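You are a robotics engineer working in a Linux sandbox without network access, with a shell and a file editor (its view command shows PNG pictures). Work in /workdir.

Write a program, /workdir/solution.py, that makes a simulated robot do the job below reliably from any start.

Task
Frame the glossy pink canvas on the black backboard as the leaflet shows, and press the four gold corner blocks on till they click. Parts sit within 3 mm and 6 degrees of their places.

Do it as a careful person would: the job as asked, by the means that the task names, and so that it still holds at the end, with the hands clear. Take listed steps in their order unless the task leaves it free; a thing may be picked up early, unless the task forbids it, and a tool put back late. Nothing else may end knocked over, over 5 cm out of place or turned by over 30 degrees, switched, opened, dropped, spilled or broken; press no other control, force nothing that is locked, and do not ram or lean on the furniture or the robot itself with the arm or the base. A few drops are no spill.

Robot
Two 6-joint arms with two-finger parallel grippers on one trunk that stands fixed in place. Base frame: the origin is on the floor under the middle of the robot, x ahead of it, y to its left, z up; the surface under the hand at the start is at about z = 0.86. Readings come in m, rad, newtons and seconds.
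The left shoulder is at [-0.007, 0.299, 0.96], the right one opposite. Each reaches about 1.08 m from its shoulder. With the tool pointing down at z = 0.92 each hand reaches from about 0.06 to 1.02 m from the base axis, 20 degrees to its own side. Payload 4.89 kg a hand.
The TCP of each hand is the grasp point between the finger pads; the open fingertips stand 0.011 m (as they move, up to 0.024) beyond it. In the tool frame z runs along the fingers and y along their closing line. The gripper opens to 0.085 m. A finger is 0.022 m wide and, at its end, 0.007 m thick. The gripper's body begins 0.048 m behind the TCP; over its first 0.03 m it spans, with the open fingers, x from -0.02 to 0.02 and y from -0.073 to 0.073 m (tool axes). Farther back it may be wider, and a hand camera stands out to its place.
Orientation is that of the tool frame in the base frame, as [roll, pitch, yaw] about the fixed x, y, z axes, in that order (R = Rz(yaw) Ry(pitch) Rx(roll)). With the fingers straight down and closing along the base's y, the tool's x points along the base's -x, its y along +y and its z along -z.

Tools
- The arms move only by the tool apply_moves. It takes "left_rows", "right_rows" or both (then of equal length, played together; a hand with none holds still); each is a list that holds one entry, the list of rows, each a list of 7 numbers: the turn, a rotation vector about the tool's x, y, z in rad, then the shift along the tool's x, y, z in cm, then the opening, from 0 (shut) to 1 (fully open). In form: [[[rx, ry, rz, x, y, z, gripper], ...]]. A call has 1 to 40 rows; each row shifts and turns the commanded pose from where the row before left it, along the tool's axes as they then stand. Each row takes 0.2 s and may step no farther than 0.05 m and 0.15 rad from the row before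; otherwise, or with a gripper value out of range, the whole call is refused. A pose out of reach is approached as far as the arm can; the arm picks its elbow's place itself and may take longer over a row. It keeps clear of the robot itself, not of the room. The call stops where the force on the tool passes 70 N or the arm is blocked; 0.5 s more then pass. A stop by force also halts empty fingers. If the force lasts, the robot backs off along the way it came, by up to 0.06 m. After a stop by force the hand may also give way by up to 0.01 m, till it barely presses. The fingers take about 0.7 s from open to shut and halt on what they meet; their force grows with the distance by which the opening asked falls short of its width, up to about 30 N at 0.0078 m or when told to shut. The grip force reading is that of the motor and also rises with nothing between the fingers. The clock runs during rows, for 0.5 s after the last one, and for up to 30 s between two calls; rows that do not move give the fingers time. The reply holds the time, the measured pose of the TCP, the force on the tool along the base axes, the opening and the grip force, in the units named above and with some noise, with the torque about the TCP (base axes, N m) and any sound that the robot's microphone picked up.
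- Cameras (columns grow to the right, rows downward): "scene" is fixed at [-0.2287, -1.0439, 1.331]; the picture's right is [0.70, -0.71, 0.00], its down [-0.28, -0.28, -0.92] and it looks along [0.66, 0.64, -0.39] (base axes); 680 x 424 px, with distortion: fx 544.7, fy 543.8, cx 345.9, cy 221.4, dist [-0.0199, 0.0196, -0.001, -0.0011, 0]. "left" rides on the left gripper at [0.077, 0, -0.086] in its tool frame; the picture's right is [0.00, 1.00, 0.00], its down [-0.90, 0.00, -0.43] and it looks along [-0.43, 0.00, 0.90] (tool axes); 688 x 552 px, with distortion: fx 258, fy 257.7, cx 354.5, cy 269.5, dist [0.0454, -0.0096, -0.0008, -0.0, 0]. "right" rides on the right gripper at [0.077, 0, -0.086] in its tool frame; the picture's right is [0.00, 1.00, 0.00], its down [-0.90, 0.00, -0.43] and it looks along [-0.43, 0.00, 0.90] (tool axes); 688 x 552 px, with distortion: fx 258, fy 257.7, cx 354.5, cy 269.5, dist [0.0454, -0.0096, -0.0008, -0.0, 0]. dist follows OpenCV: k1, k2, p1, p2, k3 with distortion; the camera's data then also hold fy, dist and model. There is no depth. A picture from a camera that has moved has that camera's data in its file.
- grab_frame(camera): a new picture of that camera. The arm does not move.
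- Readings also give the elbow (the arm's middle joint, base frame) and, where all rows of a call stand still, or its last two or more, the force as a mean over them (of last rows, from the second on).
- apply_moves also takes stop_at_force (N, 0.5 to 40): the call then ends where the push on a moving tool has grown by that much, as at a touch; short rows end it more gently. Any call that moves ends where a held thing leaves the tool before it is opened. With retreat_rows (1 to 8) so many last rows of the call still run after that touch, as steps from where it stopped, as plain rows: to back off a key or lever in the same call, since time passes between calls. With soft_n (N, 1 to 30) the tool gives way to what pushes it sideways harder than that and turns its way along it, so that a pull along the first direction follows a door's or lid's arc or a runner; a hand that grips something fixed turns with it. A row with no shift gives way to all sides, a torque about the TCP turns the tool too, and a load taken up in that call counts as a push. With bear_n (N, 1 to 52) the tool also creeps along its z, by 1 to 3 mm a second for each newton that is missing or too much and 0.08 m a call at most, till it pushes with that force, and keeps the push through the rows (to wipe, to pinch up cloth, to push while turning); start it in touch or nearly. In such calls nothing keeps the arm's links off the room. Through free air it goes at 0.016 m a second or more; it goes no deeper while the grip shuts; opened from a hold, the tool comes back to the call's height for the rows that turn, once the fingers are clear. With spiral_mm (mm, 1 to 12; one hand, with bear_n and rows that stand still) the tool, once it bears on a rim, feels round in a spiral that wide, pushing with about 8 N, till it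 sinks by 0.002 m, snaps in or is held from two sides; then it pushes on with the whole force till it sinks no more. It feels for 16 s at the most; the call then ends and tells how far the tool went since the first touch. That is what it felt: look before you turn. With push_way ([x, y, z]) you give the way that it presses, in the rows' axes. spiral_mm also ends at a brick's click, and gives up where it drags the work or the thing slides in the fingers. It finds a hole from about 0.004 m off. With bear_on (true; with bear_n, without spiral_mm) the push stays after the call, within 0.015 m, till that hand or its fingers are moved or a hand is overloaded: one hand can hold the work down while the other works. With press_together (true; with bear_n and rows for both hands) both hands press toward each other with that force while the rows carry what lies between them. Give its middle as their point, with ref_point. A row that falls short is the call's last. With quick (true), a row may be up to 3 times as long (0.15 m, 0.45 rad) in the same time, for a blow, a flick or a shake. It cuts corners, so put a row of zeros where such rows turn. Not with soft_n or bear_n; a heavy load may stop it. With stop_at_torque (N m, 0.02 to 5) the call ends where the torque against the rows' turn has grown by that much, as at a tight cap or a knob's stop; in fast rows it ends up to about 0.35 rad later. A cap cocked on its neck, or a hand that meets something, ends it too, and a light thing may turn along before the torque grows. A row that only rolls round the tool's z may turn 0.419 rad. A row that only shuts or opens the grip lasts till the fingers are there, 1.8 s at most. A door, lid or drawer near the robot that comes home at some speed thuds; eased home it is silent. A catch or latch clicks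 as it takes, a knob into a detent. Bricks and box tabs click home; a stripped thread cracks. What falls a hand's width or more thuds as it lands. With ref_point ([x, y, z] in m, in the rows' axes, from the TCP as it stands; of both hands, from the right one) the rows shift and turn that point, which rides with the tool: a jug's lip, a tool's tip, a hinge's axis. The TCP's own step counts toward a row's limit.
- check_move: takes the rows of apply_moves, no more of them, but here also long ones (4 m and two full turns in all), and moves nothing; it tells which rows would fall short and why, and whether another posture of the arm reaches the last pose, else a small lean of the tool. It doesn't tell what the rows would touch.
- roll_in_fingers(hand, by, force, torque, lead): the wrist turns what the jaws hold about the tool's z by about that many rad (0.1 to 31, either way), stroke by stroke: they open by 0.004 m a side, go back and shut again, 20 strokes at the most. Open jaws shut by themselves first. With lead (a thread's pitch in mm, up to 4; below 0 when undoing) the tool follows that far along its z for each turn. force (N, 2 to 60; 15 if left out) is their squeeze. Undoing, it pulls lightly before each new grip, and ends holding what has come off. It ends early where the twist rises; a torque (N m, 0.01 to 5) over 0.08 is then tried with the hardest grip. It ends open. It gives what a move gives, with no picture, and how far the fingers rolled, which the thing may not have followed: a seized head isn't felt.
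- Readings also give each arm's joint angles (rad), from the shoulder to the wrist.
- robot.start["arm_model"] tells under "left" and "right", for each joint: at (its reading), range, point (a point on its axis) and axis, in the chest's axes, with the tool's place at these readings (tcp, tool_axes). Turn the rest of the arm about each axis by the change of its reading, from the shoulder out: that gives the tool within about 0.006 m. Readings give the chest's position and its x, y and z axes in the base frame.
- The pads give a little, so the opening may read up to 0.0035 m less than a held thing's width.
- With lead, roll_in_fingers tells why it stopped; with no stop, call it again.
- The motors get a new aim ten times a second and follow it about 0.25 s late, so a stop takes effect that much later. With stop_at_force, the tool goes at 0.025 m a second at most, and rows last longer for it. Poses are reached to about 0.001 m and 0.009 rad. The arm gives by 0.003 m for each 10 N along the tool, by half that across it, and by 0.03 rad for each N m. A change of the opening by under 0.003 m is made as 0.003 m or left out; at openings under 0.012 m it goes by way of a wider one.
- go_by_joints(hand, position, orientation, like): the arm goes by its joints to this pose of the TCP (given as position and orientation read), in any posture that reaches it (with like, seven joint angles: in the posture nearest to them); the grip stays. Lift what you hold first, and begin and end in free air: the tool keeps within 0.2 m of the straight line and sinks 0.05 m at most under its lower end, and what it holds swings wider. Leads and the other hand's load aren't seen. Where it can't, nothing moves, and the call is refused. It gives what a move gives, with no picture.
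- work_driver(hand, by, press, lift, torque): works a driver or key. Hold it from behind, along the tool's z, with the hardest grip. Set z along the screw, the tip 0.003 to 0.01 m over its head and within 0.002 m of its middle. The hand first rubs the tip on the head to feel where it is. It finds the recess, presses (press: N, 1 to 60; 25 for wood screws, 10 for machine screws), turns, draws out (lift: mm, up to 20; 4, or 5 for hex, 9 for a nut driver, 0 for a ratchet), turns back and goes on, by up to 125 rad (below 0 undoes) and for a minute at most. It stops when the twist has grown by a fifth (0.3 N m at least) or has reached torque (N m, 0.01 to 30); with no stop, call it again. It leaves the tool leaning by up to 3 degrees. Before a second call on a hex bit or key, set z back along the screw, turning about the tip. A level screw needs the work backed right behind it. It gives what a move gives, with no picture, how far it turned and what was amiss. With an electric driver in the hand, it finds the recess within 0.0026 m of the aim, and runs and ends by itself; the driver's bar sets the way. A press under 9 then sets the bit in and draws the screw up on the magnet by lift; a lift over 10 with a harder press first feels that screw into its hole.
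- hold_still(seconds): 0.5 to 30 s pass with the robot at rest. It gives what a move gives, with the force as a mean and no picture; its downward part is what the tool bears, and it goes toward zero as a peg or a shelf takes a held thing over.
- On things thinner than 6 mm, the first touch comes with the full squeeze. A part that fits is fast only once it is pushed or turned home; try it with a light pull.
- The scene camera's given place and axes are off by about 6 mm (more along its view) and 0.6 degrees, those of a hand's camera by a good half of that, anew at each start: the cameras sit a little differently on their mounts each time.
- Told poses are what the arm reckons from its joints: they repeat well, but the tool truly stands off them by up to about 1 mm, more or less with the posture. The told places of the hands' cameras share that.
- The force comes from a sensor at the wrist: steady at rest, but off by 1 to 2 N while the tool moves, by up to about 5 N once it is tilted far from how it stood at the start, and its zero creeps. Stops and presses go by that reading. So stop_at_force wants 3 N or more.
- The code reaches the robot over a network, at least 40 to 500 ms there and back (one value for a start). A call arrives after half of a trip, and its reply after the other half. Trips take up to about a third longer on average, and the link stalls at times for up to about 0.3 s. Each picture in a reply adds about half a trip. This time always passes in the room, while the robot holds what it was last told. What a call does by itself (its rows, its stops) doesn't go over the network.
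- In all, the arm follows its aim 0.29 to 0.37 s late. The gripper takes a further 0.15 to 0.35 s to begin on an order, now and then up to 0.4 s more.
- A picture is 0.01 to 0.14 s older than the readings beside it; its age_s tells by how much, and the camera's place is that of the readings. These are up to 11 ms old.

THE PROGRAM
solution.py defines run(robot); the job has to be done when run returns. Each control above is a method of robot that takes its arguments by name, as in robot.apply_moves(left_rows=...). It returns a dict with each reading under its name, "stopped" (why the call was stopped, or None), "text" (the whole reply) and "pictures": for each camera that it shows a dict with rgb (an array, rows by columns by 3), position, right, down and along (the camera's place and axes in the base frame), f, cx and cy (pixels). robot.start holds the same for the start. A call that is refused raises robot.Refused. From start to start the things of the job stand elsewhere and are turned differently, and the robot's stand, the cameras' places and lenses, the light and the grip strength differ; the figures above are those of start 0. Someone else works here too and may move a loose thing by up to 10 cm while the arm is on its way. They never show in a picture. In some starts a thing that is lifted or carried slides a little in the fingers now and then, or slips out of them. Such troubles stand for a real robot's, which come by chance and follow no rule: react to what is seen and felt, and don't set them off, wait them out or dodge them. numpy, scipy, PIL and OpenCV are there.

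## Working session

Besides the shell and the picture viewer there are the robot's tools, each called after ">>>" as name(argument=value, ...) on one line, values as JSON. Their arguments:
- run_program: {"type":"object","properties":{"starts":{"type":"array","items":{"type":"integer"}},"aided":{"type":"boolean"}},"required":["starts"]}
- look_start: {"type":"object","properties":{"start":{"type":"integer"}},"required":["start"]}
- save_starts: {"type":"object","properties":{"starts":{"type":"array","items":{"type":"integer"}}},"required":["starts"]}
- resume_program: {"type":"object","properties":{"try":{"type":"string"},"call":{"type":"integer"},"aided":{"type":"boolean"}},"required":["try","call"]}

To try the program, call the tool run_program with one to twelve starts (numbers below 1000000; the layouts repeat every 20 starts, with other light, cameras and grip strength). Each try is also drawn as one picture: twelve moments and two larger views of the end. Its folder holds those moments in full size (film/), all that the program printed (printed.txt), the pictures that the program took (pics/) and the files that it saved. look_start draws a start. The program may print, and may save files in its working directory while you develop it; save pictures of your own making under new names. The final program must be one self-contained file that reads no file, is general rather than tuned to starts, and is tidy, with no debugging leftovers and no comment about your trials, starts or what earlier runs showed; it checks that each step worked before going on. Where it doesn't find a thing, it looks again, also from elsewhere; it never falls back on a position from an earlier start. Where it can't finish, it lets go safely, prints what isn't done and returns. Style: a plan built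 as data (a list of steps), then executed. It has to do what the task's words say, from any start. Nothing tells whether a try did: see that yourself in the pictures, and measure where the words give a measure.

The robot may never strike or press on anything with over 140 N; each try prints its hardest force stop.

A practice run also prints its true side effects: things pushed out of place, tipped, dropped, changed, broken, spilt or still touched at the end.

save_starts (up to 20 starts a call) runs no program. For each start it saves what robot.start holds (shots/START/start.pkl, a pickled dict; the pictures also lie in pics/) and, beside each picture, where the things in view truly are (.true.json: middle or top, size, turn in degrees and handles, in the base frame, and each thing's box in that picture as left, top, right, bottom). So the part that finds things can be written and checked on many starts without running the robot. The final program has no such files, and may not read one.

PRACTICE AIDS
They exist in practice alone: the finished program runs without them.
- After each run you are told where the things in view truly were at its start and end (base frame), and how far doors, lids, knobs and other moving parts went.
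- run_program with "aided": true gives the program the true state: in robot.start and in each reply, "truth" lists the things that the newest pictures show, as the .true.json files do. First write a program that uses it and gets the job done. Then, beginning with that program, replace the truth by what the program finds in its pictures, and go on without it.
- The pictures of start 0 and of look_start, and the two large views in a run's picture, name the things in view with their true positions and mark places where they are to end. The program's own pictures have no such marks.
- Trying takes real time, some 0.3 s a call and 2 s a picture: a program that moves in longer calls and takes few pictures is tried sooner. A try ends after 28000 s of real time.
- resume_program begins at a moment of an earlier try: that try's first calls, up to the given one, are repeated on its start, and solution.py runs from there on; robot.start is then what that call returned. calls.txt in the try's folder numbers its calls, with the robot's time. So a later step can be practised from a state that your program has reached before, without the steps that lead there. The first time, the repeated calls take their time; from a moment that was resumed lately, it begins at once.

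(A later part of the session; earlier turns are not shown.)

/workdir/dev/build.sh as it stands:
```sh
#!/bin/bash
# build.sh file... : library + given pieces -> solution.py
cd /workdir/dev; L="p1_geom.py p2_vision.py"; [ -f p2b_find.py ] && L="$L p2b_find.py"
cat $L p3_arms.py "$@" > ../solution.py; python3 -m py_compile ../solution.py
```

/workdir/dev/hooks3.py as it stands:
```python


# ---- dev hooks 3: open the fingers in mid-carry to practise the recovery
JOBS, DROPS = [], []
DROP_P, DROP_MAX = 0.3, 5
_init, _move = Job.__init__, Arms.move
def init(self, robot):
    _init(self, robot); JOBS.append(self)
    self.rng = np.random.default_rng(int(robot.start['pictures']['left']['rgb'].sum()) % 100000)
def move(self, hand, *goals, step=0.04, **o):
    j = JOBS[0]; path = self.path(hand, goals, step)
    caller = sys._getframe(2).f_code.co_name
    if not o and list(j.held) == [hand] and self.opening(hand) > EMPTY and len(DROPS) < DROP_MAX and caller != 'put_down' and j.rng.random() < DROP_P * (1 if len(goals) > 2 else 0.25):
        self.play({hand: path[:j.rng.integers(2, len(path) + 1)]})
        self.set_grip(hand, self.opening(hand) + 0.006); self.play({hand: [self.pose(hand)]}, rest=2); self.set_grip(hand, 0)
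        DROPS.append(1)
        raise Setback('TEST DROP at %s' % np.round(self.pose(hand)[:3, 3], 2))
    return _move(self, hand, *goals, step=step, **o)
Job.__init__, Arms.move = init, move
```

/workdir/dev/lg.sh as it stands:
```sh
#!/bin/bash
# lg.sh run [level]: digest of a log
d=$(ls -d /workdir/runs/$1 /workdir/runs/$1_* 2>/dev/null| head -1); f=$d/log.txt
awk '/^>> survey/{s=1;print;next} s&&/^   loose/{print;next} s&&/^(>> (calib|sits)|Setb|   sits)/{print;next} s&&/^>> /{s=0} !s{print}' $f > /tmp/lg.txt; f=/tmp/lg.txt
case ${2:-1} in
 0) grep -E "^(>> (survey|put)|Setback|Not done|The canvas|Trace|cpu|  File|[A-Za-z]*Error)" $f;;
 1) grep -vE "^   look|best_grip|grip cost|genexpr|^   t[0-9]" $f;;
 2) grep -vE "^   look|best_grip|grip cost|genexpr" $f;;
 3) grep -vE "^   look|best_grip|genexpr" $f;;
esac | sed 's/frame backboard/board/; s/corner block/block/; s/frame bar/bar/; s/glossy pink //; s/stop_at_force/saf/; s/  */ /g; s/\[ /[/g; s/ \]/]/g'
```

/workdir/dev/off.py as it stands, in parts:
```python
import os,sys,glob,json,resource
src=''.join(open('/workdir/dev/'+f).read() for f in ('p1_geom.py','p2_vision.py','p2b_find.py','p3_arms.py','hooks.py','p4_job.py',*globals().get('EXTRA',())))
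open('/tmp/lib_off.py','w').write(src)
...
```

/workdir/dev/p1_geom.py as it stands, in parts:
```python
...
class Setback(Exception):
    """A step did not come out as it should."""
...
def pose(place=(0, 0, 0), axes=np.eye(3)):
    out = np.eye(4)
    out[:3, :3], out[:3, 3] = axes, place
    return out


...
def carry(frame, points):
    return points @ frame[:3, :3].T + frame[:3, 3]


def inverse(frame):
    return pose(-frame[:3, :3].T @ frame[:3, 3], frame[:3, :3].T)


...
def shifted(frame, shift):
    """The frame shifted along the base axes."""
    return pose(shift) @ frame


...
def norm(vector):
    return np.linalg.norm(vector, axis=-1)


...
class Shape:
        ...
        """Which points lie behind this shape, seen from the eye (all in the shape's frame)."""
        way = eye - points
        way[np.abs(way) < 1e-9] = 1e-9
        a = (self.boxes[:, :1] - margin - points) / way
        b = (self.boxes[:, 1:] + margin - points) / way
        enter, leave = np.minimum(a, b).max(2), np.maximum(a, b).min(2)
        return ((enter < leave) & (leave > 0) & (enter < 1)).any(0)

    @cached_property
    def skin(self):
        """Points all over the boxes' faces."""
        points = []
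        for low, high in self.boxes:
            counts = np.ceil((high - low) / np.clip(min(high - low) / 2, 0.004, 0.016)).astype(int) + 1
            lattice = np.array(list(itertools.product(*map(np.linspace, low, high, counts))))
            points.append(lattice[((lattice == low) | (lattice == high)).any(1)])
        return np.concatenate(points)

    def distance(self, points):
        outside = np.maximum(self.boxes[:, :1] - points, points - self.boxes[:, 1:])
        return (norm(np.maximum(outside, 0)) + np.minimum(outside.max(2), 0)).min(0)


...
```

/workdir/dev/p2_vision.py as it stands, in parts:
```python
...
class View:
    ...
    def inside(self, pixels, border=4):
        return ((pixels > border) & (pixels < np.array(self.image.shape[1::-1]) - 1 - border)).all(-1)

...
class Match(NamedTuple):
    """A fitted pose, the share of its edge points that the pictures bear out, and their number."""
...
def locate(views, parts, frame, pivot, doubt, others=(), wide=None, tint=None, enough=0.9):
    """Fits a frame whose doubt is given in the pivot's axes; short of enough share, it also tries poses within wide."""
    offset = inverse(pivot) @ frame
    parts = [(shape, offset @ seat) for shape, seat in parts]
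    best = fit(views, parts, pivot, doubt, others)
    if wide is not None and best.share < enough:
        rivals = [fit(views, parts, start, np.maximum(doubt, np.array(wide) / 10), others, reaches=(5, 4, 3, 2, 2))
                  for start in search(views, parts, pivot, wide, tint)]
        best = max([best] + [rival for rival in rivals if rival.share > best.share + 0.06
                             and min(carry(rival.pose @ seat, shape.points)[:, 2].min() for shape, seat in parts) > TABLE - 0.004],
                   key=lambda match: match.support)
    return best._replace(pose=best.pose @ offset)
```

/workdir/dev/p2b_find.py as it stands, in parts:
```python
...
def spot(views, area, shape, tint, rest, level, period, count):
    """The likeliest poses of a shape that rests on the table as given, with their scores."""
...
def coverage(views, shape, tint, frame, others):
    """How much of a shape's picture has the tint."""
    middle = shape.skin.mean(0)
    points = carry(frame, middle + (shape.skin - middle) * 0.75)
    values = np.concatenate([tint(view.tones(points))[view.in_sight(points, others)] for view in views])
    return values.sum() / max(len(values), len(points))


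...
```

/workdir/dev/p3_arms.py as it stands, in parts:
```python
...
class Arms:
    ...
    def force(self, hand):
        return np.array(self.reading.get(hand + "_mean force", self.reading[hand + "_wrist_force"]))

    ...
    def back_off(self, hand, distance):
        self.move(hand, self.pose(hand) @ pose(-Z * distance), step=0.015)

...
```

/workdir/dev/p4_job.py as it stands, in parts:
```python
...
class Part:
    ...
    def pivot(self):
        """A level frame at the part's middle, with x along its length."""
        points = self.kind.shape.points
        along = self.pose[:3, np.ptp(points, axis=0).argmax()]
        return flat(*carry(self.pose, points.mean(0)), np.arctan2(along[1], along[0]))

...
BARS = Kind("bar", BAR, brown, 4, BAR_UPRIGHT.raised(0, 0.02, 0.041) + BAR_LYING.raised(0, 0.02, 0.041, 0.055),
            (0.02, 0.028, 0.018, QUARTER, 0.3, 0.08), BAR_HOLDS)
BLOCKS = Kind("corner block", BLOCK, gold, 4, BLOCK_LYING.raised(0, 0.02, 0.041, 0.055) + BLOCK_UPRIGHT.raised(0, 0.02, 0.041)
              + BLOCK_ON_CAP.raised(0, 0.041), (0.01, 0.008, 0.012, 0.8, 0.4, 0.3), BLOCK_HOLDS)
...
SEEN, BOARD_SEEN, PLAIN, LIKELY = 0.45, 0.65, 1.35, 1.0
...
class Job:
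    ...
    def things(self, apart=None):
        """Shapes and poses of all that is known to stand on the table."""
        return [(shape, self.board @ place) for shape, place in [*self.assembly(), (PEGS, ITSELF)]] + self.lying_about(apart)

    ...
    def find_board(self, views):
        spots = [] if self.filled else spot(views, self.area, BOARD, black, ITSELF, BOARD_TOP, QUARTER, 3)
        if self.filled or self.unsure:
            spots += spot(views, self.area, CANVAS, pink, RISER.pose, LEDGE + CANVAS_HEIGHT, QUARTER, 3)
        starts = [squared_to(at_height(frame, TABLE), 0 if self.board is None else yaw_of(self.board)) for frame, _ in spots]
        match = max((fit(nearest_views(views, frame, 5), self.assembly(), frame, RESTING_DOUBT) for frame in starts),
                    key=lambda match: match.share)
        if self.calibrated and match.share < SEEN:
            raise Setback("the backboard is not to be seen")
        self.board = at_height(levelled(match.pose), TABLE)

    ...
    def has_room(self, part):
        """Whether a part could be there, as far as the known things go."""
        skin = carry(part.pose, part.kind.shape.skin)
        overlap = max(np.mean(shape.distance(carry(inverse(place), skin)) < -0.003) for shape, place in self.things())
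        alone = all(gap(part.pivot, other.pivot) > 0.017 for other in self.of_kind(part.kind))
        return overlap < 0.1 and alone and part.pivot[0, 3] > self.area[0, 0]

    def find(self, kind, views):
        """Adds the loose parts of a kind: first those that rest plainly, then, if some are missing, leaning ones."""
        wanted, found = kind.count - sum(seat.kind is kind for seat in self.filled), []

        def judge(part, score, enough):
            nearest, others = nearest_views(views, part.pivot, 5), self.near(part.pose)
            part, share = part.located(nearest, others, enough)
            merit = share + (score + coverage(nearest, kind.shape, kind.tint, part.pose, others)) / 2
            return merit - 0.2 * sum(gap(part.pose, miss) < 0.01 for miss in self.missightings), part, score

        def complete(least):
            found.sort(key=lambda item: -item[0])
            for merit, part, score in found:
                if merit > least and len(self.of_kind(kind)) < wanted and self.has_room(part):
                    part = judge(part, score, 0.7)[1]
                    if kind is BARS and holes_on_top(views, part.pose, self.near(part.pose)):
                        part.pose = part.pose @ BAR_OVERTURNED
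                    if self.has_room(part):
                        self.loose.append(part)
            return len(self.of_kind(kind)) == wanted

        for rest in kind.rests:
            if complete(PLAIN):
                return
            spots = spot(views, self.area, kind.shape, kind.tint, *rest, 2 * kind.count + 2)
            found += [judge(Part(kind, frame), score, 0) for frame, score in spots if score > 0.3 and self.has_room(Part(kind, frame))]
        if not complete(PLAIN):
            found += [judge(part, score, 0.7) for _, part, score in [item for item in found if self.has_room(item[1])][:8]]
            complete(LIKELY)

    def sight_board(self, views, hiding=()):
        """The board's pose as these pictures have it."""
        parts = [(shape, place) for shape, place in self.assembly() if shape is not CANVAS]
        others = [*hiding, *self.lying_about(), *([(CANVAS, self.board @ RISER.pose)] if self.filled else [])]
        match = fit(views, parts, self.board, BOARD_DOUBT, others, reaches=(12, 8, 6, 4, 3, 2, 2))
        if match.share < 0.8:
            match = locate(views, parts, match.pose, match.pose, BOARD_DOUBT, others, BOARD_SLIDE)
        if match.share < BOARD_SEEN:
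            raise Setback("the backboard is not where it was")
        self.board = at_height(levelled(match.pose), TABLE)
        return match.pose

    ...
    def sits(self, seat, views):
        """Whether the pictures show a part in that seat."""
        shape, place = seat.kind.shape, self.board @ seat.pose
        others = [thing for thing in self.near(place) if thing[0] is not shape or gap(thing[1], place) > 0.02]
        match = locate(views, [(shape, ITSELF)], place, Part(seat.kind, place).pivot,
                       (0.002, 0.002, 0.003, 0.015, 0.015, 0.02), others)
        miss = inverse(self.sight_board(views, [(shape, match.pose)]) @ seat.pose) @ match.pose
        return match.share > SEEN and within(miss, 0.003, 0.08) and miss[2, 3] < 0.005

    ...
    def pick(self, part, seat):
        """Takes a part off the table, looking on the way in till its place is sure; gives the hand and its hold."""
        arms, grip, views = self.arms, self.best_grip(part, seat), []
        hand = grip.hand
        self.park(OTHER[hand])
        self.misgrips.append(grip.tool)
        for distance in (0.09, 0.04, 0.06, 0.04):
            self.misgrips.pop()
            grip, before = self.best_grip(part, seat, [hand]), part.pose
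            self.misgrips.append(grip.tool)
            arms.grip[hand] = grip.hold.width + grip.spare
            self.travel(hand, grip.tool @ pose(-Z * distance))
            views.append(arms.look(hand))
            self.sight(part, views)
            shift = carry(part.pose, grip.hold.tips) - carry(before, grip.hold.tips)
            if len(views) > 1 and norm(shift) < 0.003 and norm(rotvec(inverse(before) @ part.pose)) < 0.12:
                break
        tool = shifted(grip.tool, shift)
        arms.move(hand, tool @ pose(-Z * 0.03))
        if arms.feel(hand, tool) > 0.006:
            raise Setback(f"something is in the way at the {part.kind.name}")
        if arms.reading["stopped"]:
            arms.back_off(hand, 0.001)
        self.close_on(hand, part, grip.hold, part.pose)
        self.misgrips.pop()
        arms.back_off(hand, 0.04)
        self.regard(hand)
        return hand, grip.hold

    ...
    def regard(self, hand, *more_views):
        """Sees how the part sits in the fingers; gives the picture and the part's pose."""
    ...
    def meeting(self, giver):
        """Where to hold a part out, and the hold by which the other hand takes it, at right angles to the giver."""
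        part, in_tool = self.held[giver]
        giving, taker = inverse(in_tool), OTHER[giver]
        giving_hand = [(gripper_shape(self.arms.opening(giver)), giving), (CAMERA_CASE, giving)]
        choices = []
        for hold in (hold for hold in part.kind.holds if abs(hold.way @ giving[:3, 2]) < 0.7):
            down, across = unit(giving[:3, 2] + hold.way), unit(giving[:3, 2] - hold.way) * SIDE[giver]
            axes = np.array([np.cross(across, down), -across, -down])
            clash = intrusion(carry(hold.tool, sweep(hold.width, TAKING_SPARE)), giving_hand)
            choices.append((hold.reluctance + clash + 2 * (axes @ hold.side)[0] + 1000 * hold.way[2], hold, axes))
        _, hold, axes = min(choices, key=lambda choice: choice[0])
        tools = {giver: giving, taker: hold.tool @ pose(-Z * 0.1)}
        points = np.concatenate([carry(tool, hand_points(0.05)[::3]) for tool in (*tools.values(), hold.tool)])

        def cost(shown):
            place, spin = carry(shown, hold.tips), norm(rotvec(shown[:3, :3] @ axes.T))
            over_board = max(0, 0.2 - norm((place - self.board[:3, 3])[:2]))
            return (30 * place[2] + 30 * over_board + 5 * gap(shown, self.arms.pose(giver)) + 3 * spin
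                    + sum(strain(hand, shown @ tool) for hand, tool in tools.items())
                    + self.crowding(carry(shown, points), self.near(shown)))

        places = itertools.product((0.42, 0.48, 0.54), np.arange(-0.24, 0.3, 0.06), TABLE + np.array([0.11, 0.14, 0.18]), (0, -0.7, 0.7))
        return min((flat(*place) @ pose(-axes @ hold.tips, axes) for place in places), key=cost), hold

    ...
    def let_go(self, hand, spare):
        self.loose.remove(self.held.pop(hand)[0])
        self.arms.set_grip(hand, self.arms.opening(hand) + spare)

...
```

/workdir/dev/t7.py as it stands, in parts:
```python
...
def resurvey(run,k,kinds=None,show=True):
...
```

```bash
cd /workdir/dev; for r in 016_start14 016_start18; do echo $r; ./lg.sh $r 1 | grep -E "loose bar|>> pick|Setback" | sed -n '5,30p' | cut -c1-120 | uniq; done; ./lg.sh 016_start12 1 | grep -E "sight_board|Setback" | head -12 | cut -c1-130
```

```text
016_start14
>> pick [384.5 -194.8 860.2] rpy[-0.2 -0.1 6.3] [0. 91. 8.5] rpy[0. 0. 0.] t168 call 79
>> pick [368.7 -147.5 860.7] rpy[0.1 -0. 1.3] [91. 0. 8.5] rpy[0. 0. 90.] t208 call 106
>> pick [340.1 -249.9 860.3] rpy[0.5 -0.2 175.1] [-91. 0. 8.5] rpy[0. 0. -90.] t239 call 130
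Setback while trying to set the near bar: TEST DROP at [0.26 0.02 0.99].
 loose bar [378.6 -295.1 860.2] rpy[-0. -0.2 175.2] err [0.7 0.9 0.2] T -5.0 0
 loose bar [451.5 12. 869.7] rpy[-0. 0.3 89.1] err [0.5 0.2 0.7] T 89.0 0
>> pick [451.5 12. 869.7] rpy[-0. 0.3 89.1] [-91. 0. 8.5] rpy[0. 0. -90.] t322 call 192
Setback while trying to set the near bar: TEST DROP at [0.42 -0.01 1.04].
Setback while trying to find the parts: the backboard is not where it was.
016_start18
>> pick [359.1 -248. 860.2] rpy[0.1 0.2 5.5] [0. 91. 8.5] rpy[0. 0. 0.] t168 call 79
>> pick [355.3 -193.9 861.5] rpy[-0.1 0.1 -0.2] [91. 0. 8.5] rpy[0. 0. 90.] t207 call 105
>> pick [414.3 -147.1 861.1] rpy[0. -0.2 171.5] [-91. 0. 8.5] rpy[0. 0. -90.] t242 call 130
Setback while trying to set the near bar: TEST DROP at [0.41 -0.14 0.99].
 loose bar [404.5 -133.9 860.3] rpy[-0.3 -0.1 174.1] err [-0.5 -0. 0.3] T -5.0 0
 loose bar [372.1 -299.9 860.8] rpy[0.1 0.2 -0.4] err [1.2 1. 0.8] T 0.0 0
>> pick [404.5 -133.9 860.3] rpy[-0.3 -0.1 174.1] [-91. 0. 8.5] rpy[0. 0. -90.] t323 call 190
Setback while trying to set the near bar: TEST DROP at [0.41 -0.13 0.94].
 loose bar [407.8 -133. 861.6] rpy[-0.2 -0.3 173.1] err [0.9 0.9 1.6] T -7.0 0
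 loose bar [371.4 -300.2 860.4] rpy[0.1 -0. -0.2] err [0.4 0.7 0.4] T 0.0 0
>> pick [407.8 -133. 861.6] rpy[-0.2 -0.3 173.1] [-91. 0. 8.5] rpy[0. 0. -90.] t406 call 235
Setback while trying to set the near bar: stopped in row 3 (right hand): the held thing left the tool; the commanded pos
 loose bar [371.7 -300. 861.2] rpy[0.1 -0.3 -0.1] err [0.5 0.9 1.2] T 0.0 0
 loose bar [474.8 1.5 869.4] rpy[-3.8 0.2 86.5] err [1.2 0.7 0.4] T 87.0 0
>> pick [474.8 1.5 869.4] rpy[-3.8 0.2 86.5] [-91. 0. 8.5] rpy[0. 0. -90.] t488 call 278
Setback while trying to set the near bar: TEST DROP at [0.47 0.04 0.99].
Setback while trying to find the parts: the backboard is not where it was.
 F sight_board board [25, 26] 0.89 n191 [477. -99. 859.9] rpy[0.1 -0.1 7.4] err [0. 0. -0.1] T -83.0 0
 F sight_board board [27, 28] 0.47 n301 [481.6 -92.3 861.] rpy[-0. -0.2 7.9] err [55.6 7.7 1.] T -82.0 0
 L sight_board board [27, 28] 0.86 n321 [425.3 -100.4 860.7] rpy[-0.2 -0.1 7.9] moved 56.9 0.2 err [-0.7 -0.3 0.7] T -82.0 0
 F sight_board board [29, 30] 0.86 n228 [424.6 -99.9 861.] rpy[0.2 -0.1 8.] err [-1.4 0.1 1.] T -82.0 0
 F sight_board board [31, 32] 0.88 n272 [424.9 -99.8 860.9] rpy[0.2 -0.1 7.9] err [-1.2 0.1 0.9] T -82.0 0
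 F sight_board board [36] 0.94 n45 [425.8 -100.1 859.6] rpy[0. -0. 8.] err [-0.2 -0.1 -0.4] T -82.0 0
 F sight_board board [37] 0.93 n36 [426. -100.3 860.] rpy[0. -0. 8.1] err [-0. -0.3 -0.] T -82.0 0
 F sight_board board [38] 0.95 n38 [426.1 -100. 860.] rpy[0. 0. 8.1] err [0.1 0. -0.] T -82.0 0
 F sight_board board [39] 0.93 n34 [426. -100. 860.] rpy[-0. -0. 8.1] err [-0. -0. 0.] T -82.0 0
 F sight_board board [40] 0.93 n49 [425.9 -100.1 859.8] rpy[0. -0. 8.1] err [-0.1 -0.1 -0.2] T -82.0 0
Setback while trying to set the far bar: TEST DROP at [0.44 -0.3 0.94].
 F sight_board board [64] 0.92 n119 [425. -100.1 860.1] rpy[-0.1 0. 8.1] err [-1. -0. 0.1] T -82.0 0
```

```bash
cd /workdir/runs; for k in "regard frame bar" "regard corner block" "located frame bar" "located corner block" "hand_over corner block" "sits corner block" "sits frame bar" "sight_board frame" "sits glossy"; do echo -n "$k: "; cat 014*/log.txt 015_start{5,10,12,16}/log.txt 016_start19/log.txt | grep -E "^  [LF] $k" | grep -vE "\[[0-9]+, [0-9]+, [0-9]+" | grep -oE " n[0-9]+ " | tr -d ' n' | sort -n | awk '{a[NR]=$1} END{print NR, a[1],a[2],a[3],a[int(NR*.05)+1],a[int(NR*.25)+1],a[int(NR/2)+1]}'; done
```

```text
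regard frame bar: 227 61 61 62 63 76 85
regard corner block: 315 38 38 40 56 65 76
located frame bar: 46 106 106 106 106 106 212
located corner block: 46 73 90 92 92 123 146
hand_over corner block: 44 71 72 73 73 79 79
sits corner block: 44 63 67 76 76 77 81
sits frame bar: 43 93 104 106 106 106 106
sight_board frame: 622 20 30 31 40 123 238
sits glossy: 11 197 198 199 197 199 200
```

```bash
cd /workdir/dev; python - <<'EOF'
s=open('p1_geom.py').read()
s=s.replace('''    def distance(self, points):
        outside''','''    @cached_property
    def core(self):
        """Points a little way inside."""
        return self.skin + (self.skin.mean(0) - self.skin) / 4

    def distance(self, points):
        outside''',1)
open('p1_geom.py','w').write(s)
s=open('p2b_find.py').read()
s=s.replace('''    middle = shape.skin.mean(0)
    points = carry(frame, middle + (shape.skin - middle) * 0.75)
''','''    points = carry(frame, shape.core)
''')
open('p2b_find.py','w').write(s)
s=open('p2_vision.py').read()
s=s.replace("    return best._replace(pose=best.pose @ offset)","    return Match(best.pose @ offset, best.share * min(1, best.points / 50), best.points)")
open('p2_vision.py','w').write(s)
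s=open('p4_job.py').read()
a=s.index("        skin = carry(part.pose, part.kind.shape.skin)\n        overlap"); b=s.index("    def find(self, kind")
s=s[:a]+'''        core = carry(part.pose, part.kind.shape.core)
        overlap = max(np.mean(shape.distance(carry(inverse(place), core)) < -0.0005) for shape, place in self.things())
        return overlap < 0.12 and part.pivot[0, 3] > self.area[0, 0] - 0.01

'''+s[b:]
s=s.replace("        spots = [] if self.filled else spot(","        spots = [(self.board, 0)] if self.filled else spot(")
s=s.replace("def sight_board(self, views, hiding=()):","def sight_board(self, views, hiding=(), least=BOARD_SEEN):").replace("        if match.share < BOARD_SEEN:","        if match.share < least:")
s=s.replace("self.sight_board(views, [(shape, match.pose)]) @ seat.pose)","self.sight_board(views, [(shape, match.pose)], SEEN) @ seat.pose)")
s=s.replace('''        arms.move(hand, tool @ pose(-Z * 0.03))
        if arms.feel''','''        arms.move(hand, tool @ pose(-Z * 0.03), rest=2)
        idle = arms.force(hand)
        if arms.feel''')
s=s.replace('''        self.misgrips.pop()
        arms.back_off(hand, 0.04)
        self.regard(hand)''','''        arms.move(hand, shifted(tool, Z * 0.012), step=0.006, rest=3)
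        if norm(arms.force(hand) - idle) > 4.5:
            arms.move(hand, tool, step=0.006)
            self.let_go(hand, grip.spare)
            raise Setback(f"the {part.kind.name} does not come free")
        self.misgrips.pop()
        arms.back_off(hand, 0.03)
        self.regard(hand)''')
s=s.replace("itertools.product((0.42, 0.48, 0.54), np.arange","itertools.product(self.area[0, 0] + np.array([0.13, 0.19, 0.25]), np.arange")
open('p4_job.py','w').write(s)
s=open('hooks3.py').read()
s=s.replace("def move(self, hand, *goals, step=0.04, **o):","def move(self, hand, *goals, step=0.04, **o):")
open('hooks3.py','w').write(s)
EOF
grep -n "def play" -A16 p3_arms.py | grep -n "not options"; cat > /tmp/b.py <<'EOF'
exec(open('/workdir/dev/t7.py').read())
for run,ks,kind in (('016_start14',(1,),BARS),('016_start18',(3,),BARS),('016_start12',(5,),BLOCKS),('016_start19',(1,2,3),BLOCKS),('015_start15',(0,),None)):
    for k in ks:
        j=vs=None; j,vs,T=resurvey(run,k,kinds=[kind] if kind else None)
EOF
python -u /tmp/b.py
```

```text
12:71-            if self.reading["stopped"] and not options:
016_start14 1 front 232 bar 41s 1.79 s0.79 t0(1) 1.59 s0.74 t90(1) | false 1.34 s0.57 t118(12) 1.31 s0.58 t62(12)
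016_start18 3 front 232 bar 15s 1.61 s0.65 t0(2) 1.78 s0.72 t90(2) | false 1.14 s0.40 t0(16) 0.88 s0.24 t0(224)
016_start12 5 front 330 corner 42s 1.58 s0.64 t84(1) | false 0.87 s0.24 t157(619) 0.78 s0.16 t177(618)
016_start19 1 front 330 corner 11s 1.57 s0.54 t84(2) 1.56 s0.58 t81(2) 1.54 s0.54 t75(2) 1.50 s0.55 t81(2) | false 0.46 s0.20 t83(172) 0.41 s0.22 t86(556)
016_start19 2 front 330 corner 9s 1.64 s0.57 t82(2) 1.58 s0.64 t83(1) 1.46 s0.54 t82(2) | false 0.61 s0.27 t84(204) 0.58 s0.35 t85(29)
016_start19 3 front 330 corner 8s 1.60 s0.58 t83(2) 1.35 s0.48 t84(3) | false 0.87 s0.16 t84(33) 0.62 s0.29 t86(26)
015_start15 0 front 282 canvas 3s 1.78 s0.76 t0(1) | false 1.06 s0.25 t0(774) 1.02 s0.30 t0(218)
015_start15 0 front 282 bar 4s 1.97 s0.88 t0(1) 1.89 s0.79 t0(1) 1.81 s0.79 t0(1) 1.68 s0.81 t0(1) | false 0.92 s0.42 t1(479) 0.84 s0.29 t0(383)
015_start15 0 front 282 corner 12s 1.70 s0.65 t86(1) 1.68 s0.63 t84(1) 1.65 s0.64 t84(2) 1.64 s0.66 t79(1) | false
015_start15 0 front 282 holder 4s 2.06 s0.81 t0(1) | false 0.99 s0.57 t0(892) 0.90 s0.52 t0(726)
```

```bash
cd /workdir/dev; ./build.sh hooks.py p4_job.py hooks2.py hooks3.py; rm -rf /workdir/runs/01[0-2]_*/film
```

```text
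(no output)
```

>>> run_program(starts=[14,18,12,2], aided=true)

```text
start 14: the program ran to its end; ended at 1573 s after 854 calls; force stops 0; side effects: none; picture: runs/017_start14/film.png
truly, at the start (base frame, m): frame backboard middle [0.361, 0.012, 0.876], turned -91.0 degrees; glossy pink canvas middle [0.338, 0.215, 0.899], turned -90.0 degrees; frame bar middle [0.368, -0.148, 0.883], turned 1.0 degrees; frame bar middle [0.384, -0.195, 0.883], turned 6.0 degrees; frame bar middle [0.34, -0.25, 0.883], turned -5.0 degrees; frame bar middle [0.378, -0.296, 0.883], turned -5.0 degrees; corner block middle [0.367, 0.315, 0.873], turned -110.0 degrees; corner block middle [0.508, 0.193, 0.877], turned 23.0 degrees; corner block middle [0.34, 0.456, 0.873], turned 154.0 degrees; corner block middle [0.509, 0.012, 0.873], turned -117.0 degrees; alcohol spray bottle trigger middle [0.57, 0.491, 1.04], turned to -0.0 degrees (shut 0.0, open 20.0); stir stick middle [0.593, 0.347, 0.937], turned 82.0 degrees; stir stick middle [0.554, 0.376, 0.937], turned -157.0 degrees; stir stick middle [0.548, 0.327, 0.937], turned -35.0 degrees; alcohol spray bottle middle [0.56, 0.52, 0.972], turned 110.0 degrees; stick pot middle [0.565, 0.35, 0.895], turned 90.0 degrees
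truly, at the end (base frame, m): frame backboard middle [0.361, 0.012, 0.876], turned -91.0 degrees; glossy pink canvas middle [0.361, 0.012, 0.892], turned -91.0 degrees; frame bar middle [0.453, 0.011, 0.892], turned 89.0 degrees; frame bar middle [0.362, 0.103, 0.892], turned 0.0 degrees; frame bar middle [0.36, -0.079, 0.892], turned 179.0 degrees; frame bar middle [0.271, 0.013, 0.892], turned 89.0 degrees; corner block middle [0.269, -0.077, 0.898], turned -91.0 degrees; corner block middle [0.451, -0.08, 0.898], turned 89.0 degrees; corner block middle [0.453, 0.102, 0.898], turned 0.0 degrees; corner block middle [0.271, 0.105, 0.898], turned 89.0 degrees; alcohol spray bottle trigger middle [0.57, 0.491, 1.04], turned to -0.0 degrees (shut 0.0, open 20.0); framing leaflet middle [0.381, -0.565, 0.993], turned -103.0 degrees; stir stick middle [0.554, 0.376, 0.937], turned -157.0 degrees; stir stick middle [0.548, 0.327, 0.937], turned -35.0 degrees; alcohol spray bottle middle [0.56, 0.52, 0.972], turned 110.0 degrees; stir stick middle [0.593, 0.347, 0.937], turned 82.0 degrees
truly, parts that move: alcohol spray bottle trigger turns from 0 (shut) to 20 (open) degrees: -0 at the start, -0 to -0 on the way, -0 at the end; brush case lid turns from 0 (shut) to 105 (open) degrees: -0 at the start, -0 to -0 on the way, -0 at the end; heat gun switch slides from 0 (shut) to 12 (open) mm: 0 at the start, 0 to 0 on the way, 0 at the end
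Setback while trying to set the near bar: TEST DROP at [ 0.28 -0.02  0.99].
Setback while trying to set the near bar: the bar does not go on.
Setback while trying to set the right bar: TEST DROP at [ 0.35 -0.08  0.99].
Setback while trying to set the near right block: TEST DROP at [0.36 0.28 0.97].
Setback while trying to set the near right block: TEST DROP at [0.42 0.33 0.97].
Setback while trying to set the near right block: TEST DROP at [0.42 0.27 0.97].
Setback while trying to set the near left block: something is in the way at the corner block.
The canvas is framed and the four corner blocks have clicked.
cpu 541 calls 854 looks 290

start 18: the program ran to its end; ended at 1460 s after 841 calls; force stops 0; side effects: none; picture: runs/017_start18/film.png
truly, at the start (base frame, m): frame backboard middle [0.38, 0.007, 0.876], turned -94.0 degrees; glossy pink canvas middle [0.352, 0.222, 0.899], turned -89.0 degrees; frame bar middle [0.414, -0.148, 0.883], turned -8.0 degrees; frame bar middle [0.355, -0.195, 0.883], turned 0.0 degrees; frame bar middle [0.36, -0.249, 0.883], turned 6.0 degrees; frame bar middle [0.371, -0.301, 0.883], turned 0.0 degrees; corner block middle [0.483, 0.269, 0.881], turned -95.0 degrees; corner block middle [0.611, 0.123, 0.873], turned -133.0 degrees; corner block middle [0.345, 0.403, 0.873], turned 94.0 degrees; corner block middle [0.421, 0.419, 0.873], turned 99.0 degrees; alcohol spray bottle trigger middle [0.57, 0.491, 1.04], turned to -0.0 degrees (shut 0.0, open 20.0); stir stick middle [0.554, 0.376, 0.937], turned -157.0 degrees; stir stick middle [0.548, 0.327, 0.937], turned -35.0 degrees; stir stick middle [0.593, 0.347, 0.937], turned 82.0 degrees; alcohol spray bottle middle [0.56, 0.52, 0.972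], turned 110.0 degrees; stick pot middle [0.565, 0.35, 0.895], turned 90.0 degrees
truly, at the end (base frame, m): frame backboard middle [0.38, 0.008, 0.876], turned -94.0 degrees; glossy pink canvas middle [0.381, 0.007, 0.892], turned -94.0 degrees; frame bar middle [0.289, 0.013, 0.892], turned -94.0 degrees; frame bar middle [0.471, 0.002, 0.892], turned 86.0 degrees; frame bar middle [0.386, 0.098, 0.892], turned -4.0 degrees; frame bar middle [0.374, -0.083, 0.892], turned 176.0 degrees; corner block middle [0.295, 0.104, 0.898], turned 86.0 degrees; corner block middle [0.465, -0.089, 0.898], turned 176.0 degrees; corner block middle [0.476, 0.093, 0.898], turned -4.0 degrees; corner block middle [0.284, -0.078, 0.898], turned 86.0 degrees; framing leaflet middle [0.414, -0.553, 0.993], turned -101.0 degrees; stir stick middle [0.548, 0.327, 0.937], turned -35.0 degrees; stir stick middle [0.593, 0.347, 0.937], turned 82.0 degrees; stick pot middle [0.565, 0.35, 0.895], turned 90.0 degrees; painting block middle [0.352, 0.222, 0.875], turned -89.0 degrees; corner block holder middle [0.467, 0.24, 0.87], turned -90.0 degrees
truly, parts that move: alcohol spray bottle trigger turns from 0 (shut) to 20 (open) degrees: -0 at the start, -0 to -0 on the way, -0 at the end; brush case lid turns from 0 (shut) to 105 (open) degrees: -0 at the start, -0 to -0 on the way, -0 at the end; heat gun switch slides from 0 (shut) to 12 (open) mm: 0 at the start, 0 to 0 on the way, 0 at the end
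Setback while trying to set the left bar: stopped in row 5 (right hand): the held thing left the tool; the commanded pose is now the measured one.
Setback while trying to clear the hands: stopped in row 2 (right hand): the held thing left the tool; the commanded pose is now the measured one.
Setback while trying to set the left bar: TEST DROP at [0.39 0.03 0.99].
Setback while trying to set the far bar: TEST DROP at [ 0.42 -0.14  0.99].
Setback while trying to set the far bar: TEST DROP at [ 0.46 -0.04  0.99].
Setback while trying to set the near bar: TEST DROP at [ 0.53 -0.06  0.91].
Setback while trying to set the near bar: TEST DROP at [ 0.35 -0.25  1.  ].
Setback while trying to set the right bar: something is in the way at the bar.
The canvas is framed and the four corner blocks have clicked.
cpu 341 calls 841 looks 277

start 12: the program ran to its end; ended at 1788 s after 822 calls; force stops 0; side effects: frame corner on the floor; picture: runs/017_start12/film.png
truly, at the start (base frame, m): frame backboard middle [0.477, -0.099, 0.876], turned -83.0 degrees; glossy pink canvas middle [0.391, 0.123, 0.899], turned -86.0 degrees; frame bar middle [0.442, -0.249, 0.883], turned -3.0 degrees; frame bar middle [0.438, -0.303, 0.883], turned -6.0 degrees; frame bar middle [0.422, -0.363, 0.883], turned 9.0 degrees; frame bar middle [0.481, -0.423, 0.883], turned -4.0 degrees; corner block middle [0.394, 0.254, 0.873], turned 178.0 degrees; corner block middle [0.51, 0.369, 0.873], turned 114.0 degrees; corner block middle [0.557, 0.156, 0.88], turned 172.0 degrees; corner block middle [0.643, -0.162, 0.873], turned -113.0 degrees; stir stick middle [0.648, 0.227, 0.937], turned -35.0 degrees; corner block holder middle [0.567, 0.14, 0.87], turned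 -90.0 degrees; stir stick middle [0.654, 0.276, 0.937], turned -157.0 degrees; stir stick middle [0.693, 0.247, 0.937], turned 82.0 degrees; dust pick middle [0.655, 0.08, 0.865], turned 94.0 degrees; stick pot middle [0.665, 0.25, 0.895], turned 90.0 degrees
truly, at the end (base frame, m): frame backboard middle [0.477, -0.099, 0.876], turned -83.0 degrees; glossy pink canvas middle [0.477, -0.099, 0.892], turned -83.0 degrees; frame bar middle [0.387, -0.111, 0.892], turned -83.0 degrees; frame bar middle [0.567, -0.088, 0.892], turned -83.0 degrees; frame bar middle [0.465, -0.009, 0.892], turned 7.0 degrees; frame bar middle [0.489, -0.189, 0.892], turned 7.0 degrees; corner block middle [-0.352, -0.262, 0.013], turned -162.0 degrees; corner block middle [0.399, -0.201, 0.898], turned 97.0 degrees; corner block middle [0.579, -0.178, 0.898], turned -173.0 degrees; corner block middle [0.556, 0.002, 0.898], turned 97.0 degrees; alcohol spray bottle trigger middle [0.67, 0.391, 1.04], turned to -0.0 degrees (shut 0.0, open 20.0); framing leaflet middle [0.478, -0.683, 0.993], turned -104.0 degrees; alcohol spray bottle middle [0.66, 0.42, 0.972], turned 110.0 degrees; stir stick middle [0.654, 0.276, 0.937], turned -157.0 degrees; stir stick middle [0.648, 0.227, 0.937], turned -35.0 degrees; painting block middle [0.391, 0.123, 0.875], turned -86.0 degrees
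truly, parts that move: alcohol spray bottle trigger turns from 0 (shut) to 20 (open) degrees: -0 at the start, -0 to -0 on the way, -0 at the end; brush case lid turns from 0 (shut) to 105 (open) degrees: -0 at the start, -0 to -0 on the way, -0 at the end; heat gun switch slides from 0 (shut) to 12 (open) mm: 0 at the start, 0 to 0 on the way, 0 at the end
Setback while trying to set the far bar: TEST DROP at [ 0.44 -0.3   0.95].
Setback while trying to set the right bar: TEST DROP at [ 0.51 -0.19  1.  ].
Setback while trying to set the right bar: TEST DROP at [ 0.48 -0.2   1.  ].
Setback while trying to set the near right block: TEST DROP at [ 0.39 -0.21  1.01].
Setback while trying to set the far left block: TEST DROP at [0.56 0.01 1.01].
Setback while trying to set the near left block: no corner block is to be seen.
Setback while trying to set the near left block: no corner block is to be seen.
Setback while trying to set the near left block: no corner block is to be seen.
Setback while trying to set the near left block: no corner block is to be seen.
Setback while trying to set the near left block: no corner block is to be seen.
Setback while trying to set the near left block: no corner block is to be seen.
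Not done: set the near left block; press the near left block; check the frame
cpu 474 calls 822 looks 322

start 2: the program ran to its end; ended at 1621 s after 943 calls; force stops 0; side effects: none; picture: runs/017_start2/film.png
truly, at the start (base frame, m): frame backboard middle [0.457, -0.106, 0.876], turned -92.0 degrees; glossy pink canvas middle [0.427, 0.12, 0.899], turned -87.0 degrees; frame bar middle [0.48, -0.247, 0.883], turned -6.0 degrees; frame bar middle [0.502, -0.296, 0.883], turned 4.0 degrees; frame bar middle [0.441, -0.342, 0.883], turned 1.0 degrees; frame bar middle [0.45, -0.406, 0.883], turned -1.0 degrees; corner block middle [0.491, 0.345, 0.873], turned 59.0 degrees; corner block middle [0.473, 0.269, 0.873], turned 124.0 degrees; corner block middle [0.649, -0.123, 0.873], turned -27.0 degrees; corner block middle [0.72, 0.033, 0.873], turned 62.0 degrees; corner block holder middle [0.567, 0.14, 0.87], turned -90.0 degrees; stir stick middle [0.648, 0.227, 0.937], turned -35.0 degrees; stir stick middle [0.654, 0.276, 0.937], turned -157.0 degrees; dust pick middle [0.655, 0.08, 0.865], turned 94.0 degrees; stir stick middle [0.693, 0.247, 0.937], turned 82.0 degrees; stick pot middle [0.665, 0.25, 0.895], turned 90.0 degrees
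truly, at the end (base frame, m): frame backboard middle [0.457, -0.106, 0.876], turned -92.0 degrees; glossy pink canvas middle [0.456, -0.106, 0.892], turned -92.0 degrees; frame bar middle [0.366, -0.103, 0.892], turned 88.0 degrees; frame bar middle [0.46, -0.015, 0.892], turned -2.0 degrees; frame bar middle [0.548, -0.109, 0.892], turned 88.0 degrees; frame bar middle [0.454, -0.196, 0.892], turned -2.0 degrees; corner block middle [0.363, -0.194, 0.898], turned 88.0 degrees; corner block middle [0.545, -0.2, 0.898], turned 88.0 degrees; corner block middle [0.551, -0.018, 0.898], turned 178.0 degrees; corner block middle [0.369, -0.012, 0.898], turned -92.0 degrees; alcohol spray bottle trigger middle [0.67, 0.391, 1.04], turned to -0.0 degrees (shut 0.0, open 20.0); framing leaflet middle [0.485, -0.665, 0.993], turned -101.0 degrees; alcohol spray bottle middle [0.66, 0.42, 0.972], turned 110.0 degrees; stir stick middle [0.654, 0.276, 0.937], turned -157.0 degrees; painting block middle [0.427, 0.12, 0.875], turned -87.0 degrees; stir stick middle [0.693, 0.247, 0.937], turned 82.0 degrees
truly, parts that move: brush case lid turns from 0 (shut) to 105 (open) degrees: -0 at the start, -0 to -0 on the way, -0 at the end; alcohol spray bottle trigger turns from 0 (shut) to 20 (open) degrees: -0 at the start, -0 to -0 on the way, -0 at the end; heat gun switch slides from 0 (shut) to 12 (open) mm: 0 at the start, 0 to 0 on the way, 0 at the end
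Setback while trying to set the right bar: TEST DROP at [ 0.41 -0.4   1.  ].
Setback while trying to set the right bar: the bar does not sit in the fingers as it should.
Setback while trying to set the right bar: TEST DROP at [ 0.44 -0.2   0.99].
Setback while trying to set the far right block: TEST DROP at [ 0.55 -0.21  1.01].
Setback while trying to set the near left block: the fingers did not close on the corner block.
Setback while trying to set the near left block: TEST DROP at [0.58 0.09 0.97].
Setback while trying to set the near left block: TEST DROP at [0.52 0.05 1.01].
Setback while trying to set the near left block: something is in the way at the corner block.
Setback while trying to set the near left block: the corner block does not sit in the fingers as it should.
The canvas is framed and the four corner blocks have clicked.
cpu 317 calls 943 looks 331
```

```bash
cd /workdir/dev; ls; wc -l p*.py; cat build.sh; cat lg.sh
```

```text
build.sh
e1.py
e2.py
e3.py
e4.py
e5.py
e6.py
e7.py
e8.py
e9.py
hooks.py
hooks2.py
hooks3.py
lg.sh
m1.pkl
m1.py
m2.py
m3.py
m4.py
m5.py
m6.py
m7.py
m8.py
m9.py
meas.py
mont.py
off.py
old_p2_v3.py
old_p2_v4.py
old_p4_v1.py
old_p4_v2.py
old_p4_v3.py
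old_p4_v4.py
p1_geom.py
p2_vision.py
p2b_find.py
p3_arms.py
p4_job.py
t1.py
t2.py
t3.py
t4.py
t5.py
t6.py
t7.py
xbase.py
  203 p1_geom.py
  213 p2_vision.py
  145 p2b_find.py
  116 p3_arms.py
  837 p4_job.py
 1514 total
#!/bin/bash
# build.sh file... : library + given pieces -> solution.py
cd /workdir/dev; L="p1_geom.py p2_vision.py"; [ -f p2b_find.py ] && L="$L p2b_find.py"
cat $L p3_arms.py "$@" > ../solution.py; python3 -m py_compile ../solution.py
#!/bin/bash
# lg.sh run [level]: digest of a log
d=$(ls -d /workdir/runs/$1 /workdir/runs/$1_* 2>/dev/null| head -1); f=$d/log.txt
awk '/^>> survey/{s=1;print;next} s&&/^   loose/{print;next} s&&/^(>> (calib|sits)|Setb|   sits)/{print;next} s&&/^>> /{s=0} !s{print}' $f > /tmp/lg.txt; f=/tmp/lg.txt
case ${2:-1} in
 0) grep -E "^(>> (survey|put)|Setback|Not done|The canvas|Trace|cpu|  File|[A-Za-z]*Error)" $f;;
 1) grep -vE "^   look|best_grip|grip cost|genexpr|^   t[0-9]" $f;;
 2) grep -vE "^   look|best_grip|grip cost|genexpr" $f;;
 3) grep -vE "^   look|best_grip|genexpr" $f;;
esac | sed 's/frame backboard/board/; s/corner block/block/; s/frame bar/bar/; s/glossy pink //; s/stop_at_force/saf/; s/  */ /g; s/\[ /[/g; s/ \]/]/g'
```

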